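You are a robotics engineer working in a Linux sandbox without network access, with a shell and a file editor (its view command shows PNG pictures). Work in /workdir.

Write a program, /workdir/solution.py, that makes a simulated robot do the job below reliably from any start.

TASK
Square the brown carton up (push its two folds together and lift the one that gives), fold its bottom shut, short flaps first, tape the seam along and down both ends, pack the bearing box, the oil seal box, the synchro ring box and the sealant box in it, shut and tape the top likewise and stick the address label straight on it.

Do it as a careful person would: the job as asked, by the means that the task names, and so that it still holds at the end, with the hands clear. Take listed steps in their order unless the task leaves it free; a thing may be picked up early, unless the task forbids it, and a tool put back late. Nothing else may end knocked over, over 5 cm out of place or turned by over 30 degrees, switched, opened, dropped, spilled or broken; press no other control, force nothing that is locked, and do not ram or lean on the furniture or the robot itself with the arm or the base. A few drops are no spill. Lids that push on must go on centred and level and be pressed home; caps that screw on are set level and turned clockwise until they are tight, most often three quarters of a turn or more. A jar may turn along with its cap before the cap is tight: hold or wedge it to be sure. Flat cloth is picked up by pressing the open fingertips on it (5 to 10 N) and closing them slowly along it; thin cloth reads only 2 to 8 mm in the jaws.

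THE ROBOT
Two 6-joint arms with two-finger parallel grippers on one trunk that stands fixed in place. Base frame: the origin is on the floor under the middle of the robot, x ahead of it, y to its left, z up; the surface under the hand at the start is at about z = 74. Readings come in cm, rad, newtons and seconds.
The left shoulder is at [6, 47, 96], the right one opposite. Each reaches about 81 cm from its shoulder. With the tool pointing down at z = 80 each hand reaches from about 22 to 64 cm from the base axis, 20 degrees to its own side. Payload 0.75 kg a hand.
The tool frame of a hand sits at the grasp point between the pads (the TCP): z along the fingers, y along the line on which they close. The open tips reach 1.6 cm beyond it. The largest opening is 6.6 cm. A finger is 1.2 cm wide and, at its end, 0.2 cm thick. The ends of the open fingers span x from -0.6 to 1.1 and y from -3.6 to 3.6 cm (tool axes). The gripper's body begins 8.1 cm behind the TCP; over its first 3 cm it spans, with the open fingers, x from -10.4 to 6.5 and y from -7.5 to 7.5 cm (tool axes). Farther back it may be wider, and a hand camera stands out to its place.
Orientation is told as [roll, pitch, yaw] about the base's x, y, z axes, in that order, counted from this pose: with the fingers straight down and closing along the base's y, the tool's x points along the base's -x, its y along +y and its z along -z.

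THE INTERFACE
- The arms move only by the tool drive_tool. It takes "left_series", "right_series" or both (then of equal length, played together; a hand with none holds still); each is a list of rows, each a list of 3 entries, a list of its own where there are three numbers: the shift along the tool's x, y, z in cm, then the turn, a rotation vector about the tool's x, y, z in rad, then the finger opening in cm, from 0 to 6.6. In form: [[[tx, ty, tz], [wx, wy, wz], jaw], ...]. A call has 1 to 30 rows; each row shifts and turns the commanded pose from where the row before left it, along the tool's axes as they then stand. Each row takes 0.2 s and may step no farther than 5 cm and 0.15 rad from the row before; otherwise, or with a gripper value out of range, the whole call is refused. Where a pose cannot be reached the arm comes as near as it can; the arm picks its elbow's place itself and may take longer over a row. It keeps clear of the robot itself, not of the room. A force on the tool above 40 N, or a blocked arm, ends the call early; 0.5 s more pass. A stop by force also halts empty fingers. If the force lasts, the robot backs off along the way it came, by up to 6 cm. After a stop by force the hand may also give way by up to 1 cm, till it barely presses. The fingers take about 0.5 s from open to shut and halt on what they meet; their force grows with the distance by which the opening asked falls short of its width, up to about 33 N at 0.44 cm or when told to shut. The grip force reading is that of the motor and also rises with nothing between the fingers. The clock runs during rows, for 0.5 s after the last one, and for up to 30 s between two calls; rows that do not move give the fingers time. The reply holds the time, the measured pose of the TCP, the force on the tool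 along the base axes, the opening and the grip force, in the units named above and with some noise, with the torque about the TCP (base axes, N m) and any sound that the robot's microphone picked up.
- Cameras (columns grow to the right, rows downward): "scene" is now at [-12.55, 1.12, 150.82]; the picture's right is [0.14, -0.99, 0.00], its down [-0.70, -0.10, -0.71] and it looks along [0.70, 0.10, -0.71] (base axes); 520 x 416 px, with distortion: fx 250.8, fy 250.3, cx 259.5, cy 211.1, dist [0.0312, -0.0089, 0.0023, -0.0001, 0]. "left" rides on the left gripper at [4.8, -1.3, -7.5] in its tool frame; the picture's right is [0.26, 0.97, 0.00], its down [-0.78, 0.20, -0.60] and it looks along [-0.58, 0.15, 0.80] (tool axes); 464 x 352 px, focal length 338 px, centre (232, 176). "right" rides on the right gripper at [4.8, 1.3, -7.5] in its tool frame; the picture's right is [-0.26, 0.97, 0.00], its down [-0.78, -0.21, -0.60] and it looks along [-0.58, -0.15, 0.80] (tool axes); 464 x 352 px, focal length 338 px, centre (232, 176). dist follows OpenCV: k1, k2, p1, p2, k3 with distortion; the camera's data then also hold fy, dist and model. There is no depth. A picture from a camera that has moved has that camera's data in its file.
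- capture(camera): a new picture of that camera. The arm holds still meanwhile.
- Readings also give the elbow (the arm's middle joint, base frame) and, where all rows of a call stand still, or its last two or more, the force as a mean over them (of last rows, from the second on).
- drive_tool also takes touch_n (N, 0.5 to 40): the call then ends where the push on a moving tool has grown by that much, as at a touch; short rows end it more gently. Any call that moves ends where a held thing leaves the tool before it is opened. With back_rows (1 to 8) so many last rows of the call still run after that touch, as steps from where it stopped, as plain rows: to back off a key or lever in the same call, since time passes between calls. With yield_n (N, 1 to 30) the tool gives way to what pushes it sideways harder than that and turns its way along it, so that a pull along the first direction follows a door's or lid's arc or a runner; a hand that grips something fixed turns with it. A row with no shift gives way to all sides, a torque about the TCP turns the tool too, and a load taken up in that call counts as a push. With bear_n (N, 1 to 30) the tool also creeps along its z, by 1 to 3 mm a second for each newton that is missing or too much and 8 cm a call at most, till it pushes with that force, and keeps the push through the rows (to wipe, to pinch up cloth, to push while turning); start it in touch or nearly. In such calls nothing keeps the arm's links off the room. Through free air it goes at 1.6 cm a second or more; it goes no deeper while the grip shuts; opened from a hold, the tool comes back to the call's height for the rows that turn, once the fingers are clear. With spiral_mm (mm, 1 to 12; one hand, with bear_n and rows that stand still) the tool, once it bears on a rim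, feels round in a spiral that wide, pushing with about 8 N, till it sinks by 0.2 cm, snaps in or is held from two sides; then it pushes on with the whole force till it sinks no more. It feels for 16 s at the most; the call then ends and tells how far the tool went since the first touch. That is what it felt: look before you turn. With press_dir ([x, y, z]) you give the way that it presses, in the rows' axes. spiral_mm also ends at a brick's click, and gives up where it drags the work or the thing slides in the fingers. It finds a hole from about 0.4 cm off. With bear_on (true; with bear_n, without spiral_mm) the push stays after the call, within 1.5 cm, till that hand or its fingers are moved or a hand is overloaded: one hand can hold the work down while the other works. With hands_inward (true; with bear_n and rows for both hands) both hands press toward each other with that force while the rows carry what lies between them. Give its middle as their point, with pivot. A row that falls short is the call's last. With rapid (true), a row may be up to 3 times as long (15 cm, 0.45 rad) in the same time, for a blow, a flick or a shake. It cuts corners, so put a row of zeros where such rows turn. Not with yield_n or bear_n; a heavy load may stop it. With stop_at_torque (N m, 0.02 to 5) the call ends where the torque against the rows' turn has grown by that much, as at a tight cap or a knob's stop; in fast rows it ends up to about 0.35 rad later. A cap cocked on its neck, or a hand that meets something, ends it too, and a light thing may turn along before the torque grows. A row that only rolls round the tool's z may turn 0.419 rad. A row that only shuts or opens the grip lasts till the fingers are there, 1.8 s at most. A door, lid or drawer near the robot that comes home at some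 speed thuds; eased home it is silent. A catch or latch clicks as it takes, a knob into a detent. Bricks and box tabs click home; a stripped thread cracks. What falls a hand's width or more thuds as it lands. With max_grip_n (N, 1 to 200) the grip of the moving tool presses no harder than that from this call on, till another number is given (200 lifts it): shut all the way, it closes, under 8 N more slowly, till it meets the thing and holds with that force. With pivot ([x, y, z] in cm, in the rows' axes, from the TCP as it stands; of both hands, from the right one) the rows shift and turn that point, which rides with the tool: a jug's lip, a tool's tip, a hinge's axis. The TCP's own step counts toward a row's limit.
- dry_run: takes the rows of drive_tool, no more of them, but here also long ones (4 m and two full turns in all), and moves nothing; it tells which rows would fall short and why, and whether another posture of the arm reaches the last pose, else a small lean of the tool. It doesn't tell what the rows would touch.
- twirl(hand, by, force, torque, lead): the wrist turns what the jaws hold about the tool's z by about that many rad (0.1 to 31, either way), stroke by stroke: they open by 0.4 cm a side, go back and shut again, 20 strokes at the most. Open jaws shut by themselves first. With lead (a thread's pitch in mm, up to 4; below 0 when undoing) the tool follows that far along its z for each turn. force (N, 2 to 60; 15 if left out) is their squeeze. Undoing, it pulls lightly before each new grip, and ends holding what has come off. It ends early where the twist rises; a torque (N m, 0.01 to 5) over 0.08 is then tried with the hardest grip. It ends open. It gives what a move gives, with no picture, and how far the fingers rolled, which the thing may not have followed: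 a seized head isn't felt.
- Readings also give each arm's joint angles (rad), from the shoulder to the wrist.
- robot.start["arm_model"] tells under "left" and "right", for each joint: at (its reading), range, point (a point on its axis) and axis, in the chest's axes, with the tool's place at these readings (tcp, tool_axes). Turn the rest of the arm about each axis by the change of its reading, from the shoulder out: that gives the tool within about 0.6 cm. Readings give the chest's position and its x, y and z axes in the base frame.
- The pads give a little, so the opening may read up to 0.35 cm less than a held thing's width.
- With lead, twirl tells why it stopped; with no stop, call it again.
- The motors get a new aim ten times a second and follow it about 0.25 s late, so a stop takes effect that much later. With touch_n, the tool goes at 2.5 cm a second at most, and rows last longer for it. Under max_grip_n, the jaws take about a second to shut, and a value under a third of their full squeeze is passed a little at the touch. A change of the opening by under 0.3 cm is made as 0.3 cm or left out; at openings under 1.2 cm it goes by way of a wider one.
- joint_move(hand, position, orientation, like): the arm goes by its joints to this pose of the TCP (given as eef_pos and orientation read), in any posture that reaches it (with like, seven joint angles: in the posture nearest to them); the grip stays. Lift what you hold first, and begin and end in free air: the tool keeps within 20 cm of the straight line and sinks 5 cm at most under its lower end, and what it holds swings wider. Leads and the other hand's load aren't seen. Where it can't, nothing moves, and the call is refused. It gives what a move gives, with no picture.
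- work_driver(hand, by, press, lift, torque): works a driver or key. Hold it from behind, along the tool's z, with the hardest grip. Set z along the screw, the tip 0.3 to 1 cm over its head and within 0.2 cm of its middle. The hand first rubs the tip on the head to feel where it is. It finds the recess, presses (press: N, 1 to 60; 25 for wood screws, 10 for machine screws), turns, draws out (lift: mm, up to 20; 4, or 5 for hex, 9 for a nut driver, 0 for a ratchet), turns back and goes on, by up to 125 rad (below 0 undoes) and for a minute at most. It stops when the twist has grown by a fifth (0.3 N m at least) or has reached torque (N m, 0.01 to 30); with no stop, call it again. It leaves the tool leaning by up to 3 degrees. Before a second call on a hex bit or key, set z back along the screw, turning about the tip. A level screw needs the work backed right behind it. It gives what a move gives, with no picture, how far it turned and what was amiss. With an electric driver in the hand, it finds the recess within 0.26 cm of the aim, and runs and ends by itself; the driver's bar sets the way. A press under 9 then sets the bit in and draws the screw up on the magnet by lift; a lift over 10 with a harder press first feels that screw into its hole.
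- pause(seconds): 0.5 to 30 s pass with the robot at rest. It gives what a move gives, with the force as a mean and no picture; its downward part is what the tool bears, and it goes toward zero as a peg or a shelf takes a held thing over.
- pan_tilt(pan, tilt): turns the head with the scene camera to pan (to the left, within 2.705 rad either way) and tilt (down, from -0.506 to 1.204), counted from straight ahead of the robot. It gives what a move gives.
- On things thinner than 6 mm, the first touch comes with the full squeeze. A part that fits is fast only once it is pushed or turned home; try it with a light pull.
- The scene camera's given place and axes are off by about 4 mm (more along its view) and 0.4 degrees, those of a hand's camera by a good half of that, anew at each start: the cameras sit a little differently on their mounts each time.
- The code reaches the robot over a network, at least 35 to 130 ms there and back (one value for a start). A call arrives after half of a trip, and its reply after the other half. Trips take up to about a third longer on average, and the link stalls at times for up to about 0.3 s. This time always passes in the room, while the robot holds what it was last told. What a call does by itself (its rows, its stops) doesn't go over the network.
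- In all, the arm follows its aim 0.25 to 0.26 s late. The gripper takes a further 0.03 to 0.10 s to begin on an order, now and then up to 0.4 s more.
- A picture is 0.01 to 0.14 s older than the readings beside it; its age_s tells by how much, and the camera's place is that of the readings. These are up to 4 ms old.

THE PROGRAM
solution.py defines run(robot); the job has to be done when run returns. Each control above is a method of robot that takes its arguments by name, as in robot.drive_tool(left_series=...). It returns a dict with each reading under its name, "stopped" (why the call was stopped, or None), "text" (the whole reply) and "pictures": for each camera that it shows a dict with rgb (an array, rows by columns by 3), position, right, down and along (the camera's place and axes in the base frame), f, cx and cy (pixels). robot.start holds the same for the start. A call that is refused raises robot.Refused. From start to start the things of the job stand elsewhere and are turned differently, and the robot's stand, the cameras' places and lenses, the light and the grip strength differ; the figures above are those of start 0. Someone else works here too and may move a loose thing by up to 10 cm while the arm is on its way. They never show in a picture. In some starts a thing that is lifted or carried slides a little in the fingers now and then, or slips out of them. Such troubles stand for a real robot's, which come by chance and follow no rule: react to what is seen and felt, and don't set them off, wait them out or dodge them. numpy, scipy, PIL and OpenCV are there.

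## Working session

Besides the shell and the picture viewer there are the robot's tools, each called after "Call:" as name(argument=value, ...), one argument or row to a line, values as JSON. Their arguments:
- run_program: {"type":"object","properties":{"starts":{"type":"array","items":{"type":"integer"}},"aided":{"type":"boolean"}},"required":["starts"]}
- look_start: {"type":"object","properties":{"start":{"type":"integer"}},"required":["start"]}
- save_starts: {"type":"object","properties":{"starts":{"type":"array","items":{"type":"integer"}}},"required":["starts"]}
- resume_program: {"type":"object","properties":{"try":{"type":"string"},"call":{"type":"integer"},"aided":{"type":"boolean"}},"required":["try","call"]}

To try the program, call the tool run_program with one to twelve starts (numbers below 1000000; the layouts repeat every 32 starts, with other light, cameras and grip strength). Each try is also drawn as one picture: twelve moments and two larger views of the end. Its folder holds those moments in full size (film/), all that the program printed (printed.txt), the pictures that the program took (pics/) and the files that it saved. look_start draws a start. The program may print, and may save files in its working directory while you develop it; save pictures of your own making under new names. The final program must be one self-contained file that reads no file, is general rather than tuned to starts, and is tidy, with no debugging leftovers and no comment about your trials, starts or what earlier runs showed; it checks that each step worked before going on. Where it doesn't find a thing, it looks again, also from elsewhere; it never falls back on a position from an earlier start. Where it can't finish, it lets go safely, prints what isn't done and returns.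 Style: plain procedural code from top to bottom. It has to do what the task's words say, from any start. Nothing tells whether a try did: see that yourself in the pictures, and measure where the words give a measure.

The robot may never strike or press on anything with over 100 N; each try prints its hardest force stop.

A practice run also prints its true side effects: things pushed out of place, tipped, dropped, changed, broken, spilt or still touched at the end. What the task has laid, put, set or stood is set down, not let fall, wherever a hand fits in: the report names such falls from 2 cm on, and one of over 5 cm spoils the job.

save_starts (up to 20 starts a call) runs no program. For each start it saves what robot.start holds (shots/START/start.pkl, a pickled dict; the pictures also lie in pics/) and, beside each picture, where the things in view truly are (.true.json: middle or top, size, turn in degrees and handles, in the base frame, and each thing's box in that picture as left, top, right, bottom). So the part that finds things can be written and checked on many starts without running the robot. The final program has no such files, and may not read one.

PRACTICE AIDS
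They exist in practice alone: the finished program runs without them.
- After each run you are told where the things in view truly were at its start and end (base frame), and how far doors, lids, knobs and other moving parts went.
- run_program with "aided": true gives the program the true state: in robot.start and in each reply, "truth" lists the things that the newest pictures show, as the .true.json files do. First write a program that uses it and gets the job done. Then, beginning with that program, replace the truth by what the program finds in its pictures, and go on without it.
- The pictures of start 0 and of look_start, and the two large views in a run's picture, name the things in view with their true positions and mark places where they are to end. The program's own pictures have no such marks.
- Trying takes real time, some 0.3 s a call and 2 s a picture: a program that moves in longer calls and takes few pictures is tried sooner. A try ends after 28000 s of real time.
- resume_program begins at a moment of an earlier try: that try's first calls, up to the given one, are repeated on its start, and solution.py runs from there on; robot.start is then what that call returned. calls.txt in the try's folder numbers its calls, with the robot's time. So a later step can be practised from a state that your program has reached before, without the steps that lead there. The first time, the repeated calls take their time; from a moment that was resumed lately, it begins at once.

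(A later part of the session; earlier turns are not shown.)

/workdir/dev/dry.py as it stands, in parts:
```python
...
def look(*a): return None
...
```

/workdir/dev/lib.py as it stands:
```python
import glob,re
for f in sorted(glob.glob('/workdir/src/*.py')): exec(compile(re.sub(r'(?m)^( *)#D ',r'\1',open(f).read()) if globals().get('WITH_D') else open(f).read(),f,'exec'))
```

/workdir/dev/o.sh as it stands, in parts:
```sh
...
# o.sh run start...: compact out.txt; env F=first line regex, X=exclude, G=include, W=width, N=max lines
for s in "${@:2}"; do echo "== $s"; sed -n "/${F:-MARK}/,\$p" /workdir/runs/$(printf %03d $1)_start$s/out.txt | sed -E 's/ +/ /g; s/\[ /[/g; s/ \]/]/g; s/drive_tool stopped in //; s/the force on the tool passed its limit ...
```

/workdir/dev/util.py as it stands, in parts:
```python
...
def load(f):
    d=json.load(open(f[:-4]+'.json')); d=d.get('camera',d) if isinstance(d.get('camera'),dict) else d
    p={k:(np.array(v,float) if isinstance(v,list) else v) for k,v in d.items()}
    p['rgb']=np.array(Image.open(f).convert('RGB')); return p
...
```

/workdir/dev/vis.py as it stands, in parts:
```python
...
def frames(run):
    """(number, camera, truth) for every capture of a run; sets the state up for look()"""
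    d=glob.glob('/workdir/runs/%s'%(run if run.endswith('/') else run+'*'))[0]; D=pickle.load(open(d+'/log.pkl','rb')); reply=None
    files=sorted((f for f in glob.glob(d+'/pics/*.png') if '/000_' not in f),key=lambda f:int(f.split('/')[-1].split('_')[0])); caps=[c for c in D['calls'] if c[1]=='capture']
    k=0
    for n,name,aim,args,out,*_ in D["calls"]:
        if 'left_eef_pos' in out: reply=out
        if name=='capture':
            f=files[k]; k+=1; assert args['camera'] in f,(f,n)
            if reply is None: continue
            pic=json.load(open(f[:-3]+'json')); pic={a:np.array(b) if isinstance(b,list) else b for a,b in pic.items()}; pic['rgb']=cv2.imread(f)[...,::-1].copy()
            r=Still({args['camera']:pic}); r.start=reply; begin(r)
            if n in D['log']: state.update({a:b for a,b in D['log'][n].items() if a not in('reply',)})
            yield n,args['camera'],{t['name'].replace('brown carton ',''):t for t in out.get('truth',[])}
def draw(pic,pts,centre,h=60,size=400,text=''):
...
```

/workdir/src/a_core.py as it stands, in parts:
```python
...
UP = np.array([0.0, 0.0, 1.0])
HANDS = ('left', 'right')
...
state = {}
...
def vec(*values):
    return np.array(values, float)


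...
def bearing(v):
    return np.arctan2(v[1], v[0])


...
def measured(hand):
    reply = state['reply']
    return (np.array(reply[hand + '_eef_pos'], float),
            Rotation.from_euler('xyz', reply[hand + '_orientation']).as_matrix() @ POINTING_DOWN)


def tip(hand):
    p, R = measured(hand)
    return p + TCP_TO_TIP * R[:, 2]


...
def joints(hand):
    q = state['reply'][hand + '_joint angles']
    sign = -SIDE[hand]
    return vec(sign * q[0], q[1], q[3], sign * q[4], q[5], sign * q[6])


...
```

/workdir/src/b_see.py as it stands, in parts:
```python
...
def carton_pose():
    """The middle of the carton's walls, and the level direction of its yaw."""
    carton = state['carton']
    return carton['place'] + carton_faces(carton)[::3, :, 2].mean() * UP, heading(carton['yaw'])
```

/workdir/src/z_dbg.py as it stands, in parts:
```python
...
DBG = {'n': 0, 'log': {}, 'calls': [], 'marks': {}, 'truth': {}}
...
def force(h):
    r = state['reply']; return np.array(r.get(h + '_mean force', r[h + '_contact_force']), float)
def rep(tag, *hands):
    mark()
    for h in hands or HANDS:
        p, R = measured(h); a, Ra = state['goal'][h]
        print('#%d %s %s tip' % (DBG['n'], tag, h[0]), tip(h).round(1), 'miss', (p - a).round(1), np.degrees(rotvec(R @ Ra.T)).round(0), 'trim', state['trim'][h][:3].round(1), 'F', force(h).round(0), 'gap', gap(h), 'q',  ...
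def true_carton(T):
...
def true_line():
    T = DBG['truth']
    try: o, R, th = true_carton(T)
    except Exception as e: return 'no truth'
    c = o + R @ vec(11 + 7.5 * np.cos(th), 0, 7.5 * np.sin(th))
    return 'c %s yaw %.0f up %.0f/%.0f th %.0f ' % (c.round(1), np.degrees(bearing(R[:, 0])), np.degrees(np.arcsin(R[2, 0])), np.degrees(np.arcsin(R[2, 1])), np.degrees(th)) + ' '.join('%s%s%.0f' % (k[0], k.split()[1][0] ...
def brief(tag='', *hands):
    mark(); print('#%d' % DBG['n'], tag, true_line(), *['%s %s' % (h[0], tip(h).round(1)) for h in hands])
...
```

```bash
cd /workdir; cat > /tmp/t31.py <<'E'
exec(open('/workdir/dev/vis.py').read())
D=pickle.load(open('/workdir/runs/%s/log.pkl'%sys.argv[1],'rb')); h='right'
for c in D['calls']:
    if int(sys.argv[2])<=c[0]<=int(sys.argv[3]) and 'left_eef_pos' in c[4]:
        o=c[4]; state['reply']=o; DBG['truth']={t['name'].replace('brown carton ',''):t for t in o.get('truth',[])}
        print(c[0],tip(h).round(1),'miss',(measured(h)[0]-c[5]['goal'][h][0]).round(1),'lag',(measured(h)[0]-c[2][h][0]).round(1),'F',np.round(o[h+'_contact_force']).astype(int),'q6 %.2f'%joints(h)[5],true_line()[2:],(o['stopped'] or '')[:18])
E
for a in "149 155" "191 198" "232 239"; do python3 /tmp/t31.py 095_start88 $a | sed -E 's/ +/ /g; s/ up -?0\/-90//; s/ [bflr]T-?[0-9]+//g; s/ 86.6\]/]/'; echo; done; python3 /tmp/t31.py 095_start74 130 145 | sed -E 's/ +/ /g; s/ up -?0\/-90//; s/ [bflr]T-?[0-9]+//g; s/ 86.6\]/]/' | tail -12
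```

```text
149 [ 45.4 -14.6 93. ] miss [ 0.1 -0.1 -0. ] lag [ 0. -0.1 -0.3] F [0 1 4] q6 2.80 [ 41.5 -12.2 86.7] yaw 175 th 88 fB-4 lB57 rB62 
150 [ 45.3 -15.3 91.8] miss [ 1.4 -0.9 0.6] lag [ 1.4 -0.9 0.3] F [10 6 8] q6 2.92 [ 41.2 -12.2] yaw 175 th 86 bB-5 fB-4 lB60 rB70 
151 [ 45. -15.3 90.6] miss [ 1.3 -0.9 1.2] lag [ 2.4 -1.7 1.4] F [13 3 15] q6 2.97 [ 40.6 -12.4] yaw 173 th 87 bB-5 fB-3 lB74 rB79 
152 [ 44.7 -15.3 90.2] miss [ 1.1 -0.9 1. ] lag [ 2.2 -1.7 1. ] F [ 9 -2 11] q6 2.92 [ 40.3 -12.6] yaw 173 th 87 bB-4 fB-4 lB80 rB81 
153 [ 44.8 -15.2 90.2] miss [ 1.1 -0.8 1. ] lag [ 3.4 -2.5 2. ] F [14 1 18] q6 2.92 [ 40.3 -12.5] yaw 173 th 87 bB-4 fB-4 lB81 rB82 
154 [ 44.8 -15.1 90. ] miss [ 1.1 -0.7 0.8] lag [ 4.5 -3.2 2.8] F [14 -8 23] q6 2.94 [ 40.3 -12.5] yaw 173 th 87 bB-3 fB-3 lB83 rB84 
155 [ 44.8 -15. 90. ] miss [ 1.1 -0.7 0.8] lag [ 5.6 -3.9 3.6] F [ 15 -10 30] q6 2.94 [ 40.3 -12.5] yaw 173 th 87 bB-3 fB-3 lB84 rB84 

191 [ 45.5 -13.1 93. ] miss [-0. -0. 0.] lag [-0.2 -0.1 -0.4] F [0 1 3] q6 2.70 [ 41.2 -10.9 86.9] yaw -180 up 0/-88 th 91 lB57 rB62 
192 [ 45.2 -13.7 91.7] miss [ 1.2 -0.6 0.5] lag [ 1. -0.7 0.1] F [8 4 8] q6 2.79 [ 40.6 -10.7] yaw -180 th 86 bB-2 lB60 rB67 
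193 [ 45.4 -13.8 91.2] miss [ 1.6 -0.7 1.8] lag [ 2.3 -1.3 1.8] F [11 0 17] q6 2.86 [ 40.5 -10.8] yaw -180 th 86 bB-3 lB63 rB72 
194 [ 45.3 -13.9 91. ] miss [ 1.5 -0.8 1.8] lag [ 2.3 -1.4 1.5] F [ 7 -4 14] q6 2.81 [ 40.5 -10.9] yaw -180 th 86 bB-4 fB-2 lB68 rB73 
195 [ 45.4 -13.9 90.8] miss [ 1.6 -0.8 1.6] lag [ 3.9 -2.2 3.1] F [10 -6 26] q6 2.83 [ 40.5 -10.9] yaw -180 th 86 bB-4 fB-3 lB70 rB74 
196 [ 45.5 -13.9 90.7] miss [ 1.7 -0.8 1.4] lag [ 5.6 -3. 4.5] F [0 1 3] q6 2.87 [ 40.4 -10.9] yaw 180 th 87 bB-4 fB-2 lB70 rB78 stopped in row 3 (
197 [ 45.5 -13.9 90.7] miss [0. 0. 0.] lag [0. 0. 0.] F [-2 -3 0] q6 2.87 [ 40.4 -11.] yaw 180 th 87 bB-4 fB-2 lB71 rB77 
198 [ 45.5 -13.9 90.6] miss [ 1.7 -0.8 1.4] lag [ 1.7 -0.8 1.4] F [ 8 2 10] q6 2.85 [ 40.4 -11.] yaw -180 th 87 bB-4 fB-2 lB71 rB77 

232 [ 45.7 -13.3 93.2] miss [ 0.3 -0.1 0.2] lag [ 0.3 -0.1 -0.1] F [1 0 5] q6 2.72 [ 42.2 -10.7 86.8] yaw -180 up -0/-88 th 87 lB57 rB67 
233 [ 45.8 -13.6 92.2] miss [ 1. -0.4 1. ] lag [ 1.2 -0.5 0.8] F [10 5 10] q6 2.81 [ 42.1 -10.5] yaw 180 th 86 bB-5 lB60 rB74 
234 [ 45.4 -13.6 90.5] miss [ 0.8 -0.5 1.1] lag [ 1.8 -0.9 1.7] F [ 6 2 22] q6 2.81 [ 41.5 -10.9] yaw 179 th 87 fB-3 lB78 rB89 
235 [ 45.3 -13.6 90.4] miss [ 0.7 -0.4 1.2] lag [ 1.7 -0.9 1.6] F [ 4 -4 17] q6 2.78 [ 41.5 -10.9] yaw 179 th 87 fB-3 lB80 rB90 
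236 [ 45.3 -13.4 90.4] miss [ 0.7 -0.3 1.2] lag [ 2.4 -1.1 2.8] F [ 5 -4 30] q6 2.78 [ 41.5 -10.9] yaw 179 th 87 fB-3 lB80 rB90 
237 [ 45.4 -13.1 90.6] miss [0.8 0.1 1.3] lag [ 3.2 -1. 4.1] F [0 0 4] q6 2.80 [ 41.5 -11.3] yaw 179 th 87 bB5 fB-6 lB77 rB90 stopped in row 2 (
238 [ 45.4 -13.1 90.6] miss [0. 0. 0.] lag [0. 0. 0.] F [-1 1 0] q6 2.80 [ 41.5 -11.3] yaw 179 th 87 fB-2 lB77 rB90 
239 [ 45.3 -13.2 90.3] miss [ 0.7 -0. 1.1] lag [ 0.7 -0. 1.1] F [ 3 -1 5] q6 2.84 [ 41.4 -11.3] yaw 178 th 87 fB-2 lB81 rB91 

132 [ 34.9 -12.1 88.8] miss [ 0.8 -0.7 0.1] lag [ 0.1 -0.2 -0.9] F [8 7 4] q6 2.25 [ 41.6 -12.6] yaw -170 th 87 fB-8 lB56 rB123 
133 [ 35.1 -7.4 102.6] miss [-0. 0.1 -0.7] lag [-0. -0. -0.7] F [ -9 -11 -5] q6 2.40 [ 41.6 -12. 86.7] yaw -170 up 0/-89 th 88 fB-3 lB56 rB65 
134 [ 35.1 -7.4 102.7] miss [-0. 0.1 -0.7] lag [-0. 0. -0.7] F [-10 -10 -6] q6 2.40 [ 41.6 -12.2] yaw -169 th 88 lB56 rB65 
135 [ 35.1 -7.4 102.7] miss [-0. 0.1 -0.7] lag [-0. 0. -0.7] F [ -8 -10 -5] q6 2.40 [ 41.6 -12.2] yaw -169 th 88 lB56 rB65 
136 [ 30.7 -50. 106.3] miss [ -5.5 -42.5 2.8] lag [ -5.5 -42.6 2.8] F [4 0 4] q6 -0.23 [ 41.6 -12.2] yaw -170 th 88 rB65 
138 [ 30.7 -50. 106.2] miss [-0.1 -0. -0.4] lag [-0.1 -0. -0.4] F [ 3 -1 3] q6 -0.23 [ 41.6 -12.2] yaw -169 th 88 lB56 rB65 
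139 [ 45.1 -13.6 100.8] miss [14.2 36.2 -5.9] lag [14.2 36.2 -5.9] F [-5 -6 -1] q6 2.29 [ 41.6 -12.2] yaw -169 th 88 lB56 rB65 
140 [ 45.2 -13.5 100.9] miss [-0.2 -0.2 -0.8] lag [-0.2 -0.2 -0.8] F [-2 -1 1] q6 2.29 [ 41.6 -12.2] yaw -169 th 88 lB56 rB65 
142 [ 45.2 -13.5 100.9] miss [-0.2 -0.2 -0.8] lag [-0.2 -0.2 -0.8] F [-2 -2 0] q6 2.29 [ 41.6 -12.2] yaw -169 th 88 lB56 rB65 
143 [ 45.2 -13.5 100.9] miss [-0.2 -0.2 -0.8] lag [-0.2 -0.2 -0.8] F [-2 -1 1] q6 2.29 [ 41.6 -12.2] yaw -169 th 88 lB56 rB65 
144 [ 45.2 -13.5 100.9] miss [-0.2 -0.2 -0.8] lag [-0.2 -0.2 -0.8] F [-1 -1 1] q6 2.29 [ 41.6 -12.1 86.7] yaw -169 th 88 lB56 rB65 
145 [ 45.2 -13.5 100.9] miss [-0.2 -0.2 -0.8] lag [-0.2 -0.2 -0.8] F [-1 -2 1] q6 2.29 [ 41.6 -12.1 86.7] yaw -169 th 88 lB56 rB65 
```

```bash
cd /workdir; cat > /tmp/t32.py <<'E'
exec(open('/workdir/dev/vis.py').read())
import re
for d in sorted(glob.glob('/workdir/runs/09[45]_start*')):
    D=pickle.load(open(d+'/log.pkl','rb')); C={c[0]:c for c in D['calls']}; out=[]
    for n,l in re.findall(r'#(\d+) hold (c .*)',open(d+'/out.txt').read()):
        n=int(n); c=C[n]; state.update(D['log'][n]); h='right'; mid,f=carton_pose()
        T={t['name'].replace('brown carton ',''):t for t in c[4]['truth']}; o,R,th=true_carton(T); cc=o+R@vec(11+7.5*np.cos(th),0,7.5*np.sin(th))
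        end='B' if cc[2]>84 else 'T'
        a=dict(re.findall(r'([lr])%s(-?\d+)'%end,l))
        far,near=(a.get('l'),a.get('r')) if end=='B' else (a.get('r'),a.get('l'))
        t=tip(h)+3.45*measured(h)[1][:,1]-cc
        out.append('%s %s/%s tip %.1f,%.1f,%.1f F%d,%d y%.0f'%(end,far,near,t@f,t@np.cross(UP,f),t[2]-5.05,c[4]['right_contact_force'][0],c[4]['right_contact_force'][2],np.degrees(bearing(f))))
    print(d[-2:],' | '.join(out))
E
python3 /tmp/t32.py
```

```text
32 B 98/106 tip 5.6,-1.6,-0.7 F5,11 y6 | T 94/105 tip 5.3,-0.6,-0.4 F3,6 y6
33 B 80/92 tip 6.3,-1.8,1.0 F6,11 y0 | T 96/100 tip 5.8,0.5,-0.4 F5,6 y2 | T 96/106 tip 4.8,-1.1,-0.5 F2,10 y2
34 B 94/104 tip 5.6,-1.9,-0.1 F11,31 y2 | T 95/102 tip 5.5,0.0,-0.4 F1,10 y-3
37 B 90/105 tip 5.2,-1.8,-0.4 F3,7 y6
38 B 97/105 tip 5.6,-1.7,-0.5 F4,19 y3 | T 94/103 tip 5.5,0.2,-0.3 F1,4 y1 | T 95/105 tip 5.2,-0.2,-0.5 F0,9 y1
41 B 90/106 tip 5.5,-1.8,-0.3 F4,9 y9
44 B 91/107 tip 5.7,-1.6,-0.2 F6,20 y8 | T 54/106 tip 4.8,-0.5,0.6 F-1,0 y6 | T 92/113 tip 4.5,-1.4,-0.4 F-3,6 y3
50 B 92/104 tip 5.8,-2.1,-0.4 F5,7 y8
52 B 91/105 tip 5.5,-1.9,-0.4 F2,6 y11 | T 91/107 tip 5.1,-1.5,-0.4 F0,5 y6
55 B 95/106 tip 5.8,-1.6,-0.5 F5,18 y6 | T 91/103 tip 5.3,0.0,-0.1 F1,10 y2 | T 92/106 tip 5.1,-0.1,-0.3 F0,7 y3
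60 B 95/103 tip 5.9,-1.7,-0.4 F12,23 y1
63 B 89/106 tip 5.4,-1.9,-0.3 F6,15 y3
67 B 95/104 tip 6.1,-1.3,-0.5 F15,21 y2 | T 77/90 tip 7.5,2.4,0.9 F-6,15 y9 | T 92/106 tip 5.2,-1.5,-0.3 F1,9 y3
68 B 88/94 tip 7.6,-1.9,-0.0 F14,22 y4 | T 90/102 tip 6.3,0.0,-0.1 F0,17 y6
70 B 96/102 tip 6.1,-1.4,-0.4 F8,24 y4 | T 97/105 tip 5.5,0.3,-0.7 F2,8 y2 | T 95/106 tip 5.1,-0.2,-0.5 F-1,9 y3
71 B 89/103 tip 6.4,-2.0,-0.4 F8,11 y6
72 B 97/104 tip 6.3,-1.6,-0.6 F9,16 y6
74 B 93/104 tip 6.3,-1.7,-0.4 F6,14 y11 | T 92/109 tip 4.9,-1.0,-0.3 F-1,4 y8
75 B 89/96 tip 7.3,-1.5,0.0 F8,23 y8 | T 92/108 tip 4.9,-1.1,-0.3 F2,8 y3
77 
78 B 93/93 tip 7.5,-1.8,-0.0 F14,26 y-0 | T 94/103 tip 5.7,0.4,-0.4 F0,6 y3
79 B 97/102 tip 6.2,-1.6,-0.5 F9,17 y10 | T 94/100 tip 5.9,-0.9,-0.3 F3,6 y3
88 B 84/84 tip 7.5,-2.0,0.4 F14,29 y-5 | B 71/77 tip 7.8,-2.8,1.0 F8,10 y1 | B 81/91 tip 6.6,-1.7,0.7 F2,4 y-0 | B 94/104 tip 5.4,-1.3,-0.3 F0,14 y-4 | T 93/102 tip 5.7,-0.5,-0.3 F3,7 y4 | T 97/105 tip 5.3,-1.3,-0.7 F0,10 y1
90 B 92/101 tip 6.7,-1.8,-0.4 F6,11 y2
```

```bash
cd /workdir; cat dev/mk.sh; dev/mk.sh <<'E'
FROM={88:(95,155)}
def main(robot):
    brief('jam',*HANDS); rep('jam','right')
    look('right'); look('left'); look()
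E
```

```text
#!/bin/bash
# mk.sh [< body]  -> solution.py (debug build) from src/*.py;  final.sh strips the '#D ' lines
cd /workdir; { cat src/*.py | sed 's/^\( *\)#D /\1/'; [ -t 0 ] || cat; } > solution.py; python3 -m py_compile solution.py && rm -rf __pycache__
```

Call:
resume_program(
  try="095_start88",
  call=155,
  aided=true,
)

```text
start 88: the program ran to its end; ended at 215 s after 4 calls; force stops 2, the hardest at 46 N; side effects: sp carton left bottom is still touched; sp carton back bottom is still touched; sp carton right bottom is still touched; sp carton front bottom is still touched; picture: runs/096_start88/film.png
truly, at the start (base frame, cm): bearing box middle [39.9, 13.7, 76.0], turned -13.0 degrees; brown carton inside top [36.6, -10.3, 81.8], turned -86.0 degrees; oil seal box middle [30.8, 16.8, 75.9], turned -22.0 degrees; synchro ring box middle [44.0, 27.1, 76.4], turned -20.0 degrees; sealant box middle [34.7, 29.4, 76.3], turned 75.0 degrees; address label middle [59.4, 8.3, 81.5], turned -62.0 degrees; order board middle [37.8, 23.2, 74.4], turned -17.0 degrees; brown carton left bottom flap middle [32.4, -7.0, 74.8], turned to 0.0 degrees (shut 90.0, open 0.0); brown carton front bottom flap middle [32.2, -10.6, 74.2], turned to 0.0 degrees (shut 90.0, open 0.0); label feeder middle [61.7, 9.5, 77.7], turned -62.0 degrees; brown carton back bottom flap middle [33.2, -25.5, 75.1], turned to 0.0 degrees (shut 90.0, open 0.0); brown carton left wall middle [40.9, -6.5, 74.8], turned to 2.0 degrees (shut 90.0, open 0.0); brown carton back wall middle [42.1, -24.9, 75.1], turned to 178.0 degrees (shut 90.0, open 0.0); brown carton left top flap middle [49.3, -5.9, 74.8], turned to 0.0 degrees (shut 90.0, open 0.0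); brown carton front top flap middle [50.0, -9.4, 74.2], turned to 0.0 degrees (shut 90.0, open 0.0); brown carton back top flap middle [50.9, -24.3, 75.1], turned to 0.0 degrees (shut 90.0, open 0.0)
truly, at the end (base frame, cm): brown carton left bottom flap middle [47.7, -13.2, 92.0], turned to 80.4 degrees (shut 90.0, open 0.0); brown carton front bottom flap middle [41.6, -4.7, 95.5], turned to -2.5 degrees (shut 90.0, open 0.0); brown carton back bottom flap middle [38.9, -20.2, 95.5], turned to -2.6 degrees (shut 90.0, open 0.0); brown carton back wall middle [39.0, -20.0, 86.6], turned to 92.6 degrees (shut 90.0, open 0.0); brown carton left wall middle [51.4, -13.9, 86.6], turned to 87.4 degrees (shut 90.0, open 0.0); brown carton left top flap middle [51.4, -13.9, 78.2], turned to -0.0 degrees (shut 90.0, open 0.0); brown carton back top flap middle [39.0, -20.0, 77.8], turned to 0.6 degrees (shut 90.0, open 0.0); carton leaflet middle [76.2, -26.8, 87.3], turned -94.0 degrees
truly, parts that move: brown carton left bottom flap turns from 90 (shut) to 0 (open) degrees: 0 at the start, 0 to 108.3 on the way, 80.4 at the end; brown carton front bottom flap turns from 90 (shut) to 0 (open) degrees: 0 at the start, -16 to 1.3 on the way, -2.5 at the end; brown carton back bottom flap turns from 90 (shut) to 0 (open) degrees: 0 at the start, -7.6 to 1.1 on the way, -2.6 at the end; brown carton left wall turns from 90 (shut) to 0 (open) degrees: 2 at the start, 2 to 135.1 on the way, 87.4 at the end; brown carton back wall turns from 90 (shut) to 0 (open) degrees: 178 at the start, 45 to 178 on the way, 92.6 at the end; brown carton left top flap turns from 90 (shut) to 0 (open) degrees: 0 at the start, 0 to 0 on the way, -0 at the end; brown carton front top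 flap turns from 90 (shut) to 0 (open) degrees: 0 at the start, -9.7 to 7.2 on the way, -1.7 at the end; brown carton back top flap turns from 90 (shut) to 0 (open) degrees: 0 at the start, -0.9 to 2.3 on the way, 0.6 at the end
#155 jam r tip [ 44.8 -15.   90. ] miss [ 1.1 -0.7  0.8] [ 0. -1. -1.] trim [-5.6  3.9 -3.6] F [ 16. -10.  29.] gap 6.3 q [ 0.9  0.3  1.8 -0.7  0.7  2.9]
```

```bash
cd /workdir; ls runs/096_start88/pics | tr '\n' ' '; python3 - <<'E'
import cv2,glob,numpy as np
f=sorted(glob.glob('/workdir/runs/096_start88/pics/*.png'))
f=[x for x in f if '/000_' not in x] or f
ims=[]
for x in f[-3:]:
    im=cv2.imread(x)
    if 'scene' in x: im=cv2.resize(im[120:280,250:450],None,fx=2.2,fy=2.2,interpolation=cv2.INTER_CUBIC)
    ims.append(im[:352])
cv2.imwrite('/workdir/pics/a.png',np.hstack(ims))
E
```

```text
186_right.json 186_right.png 187_left.json 187_left.png 188_scene.json 188_scene.png 
```

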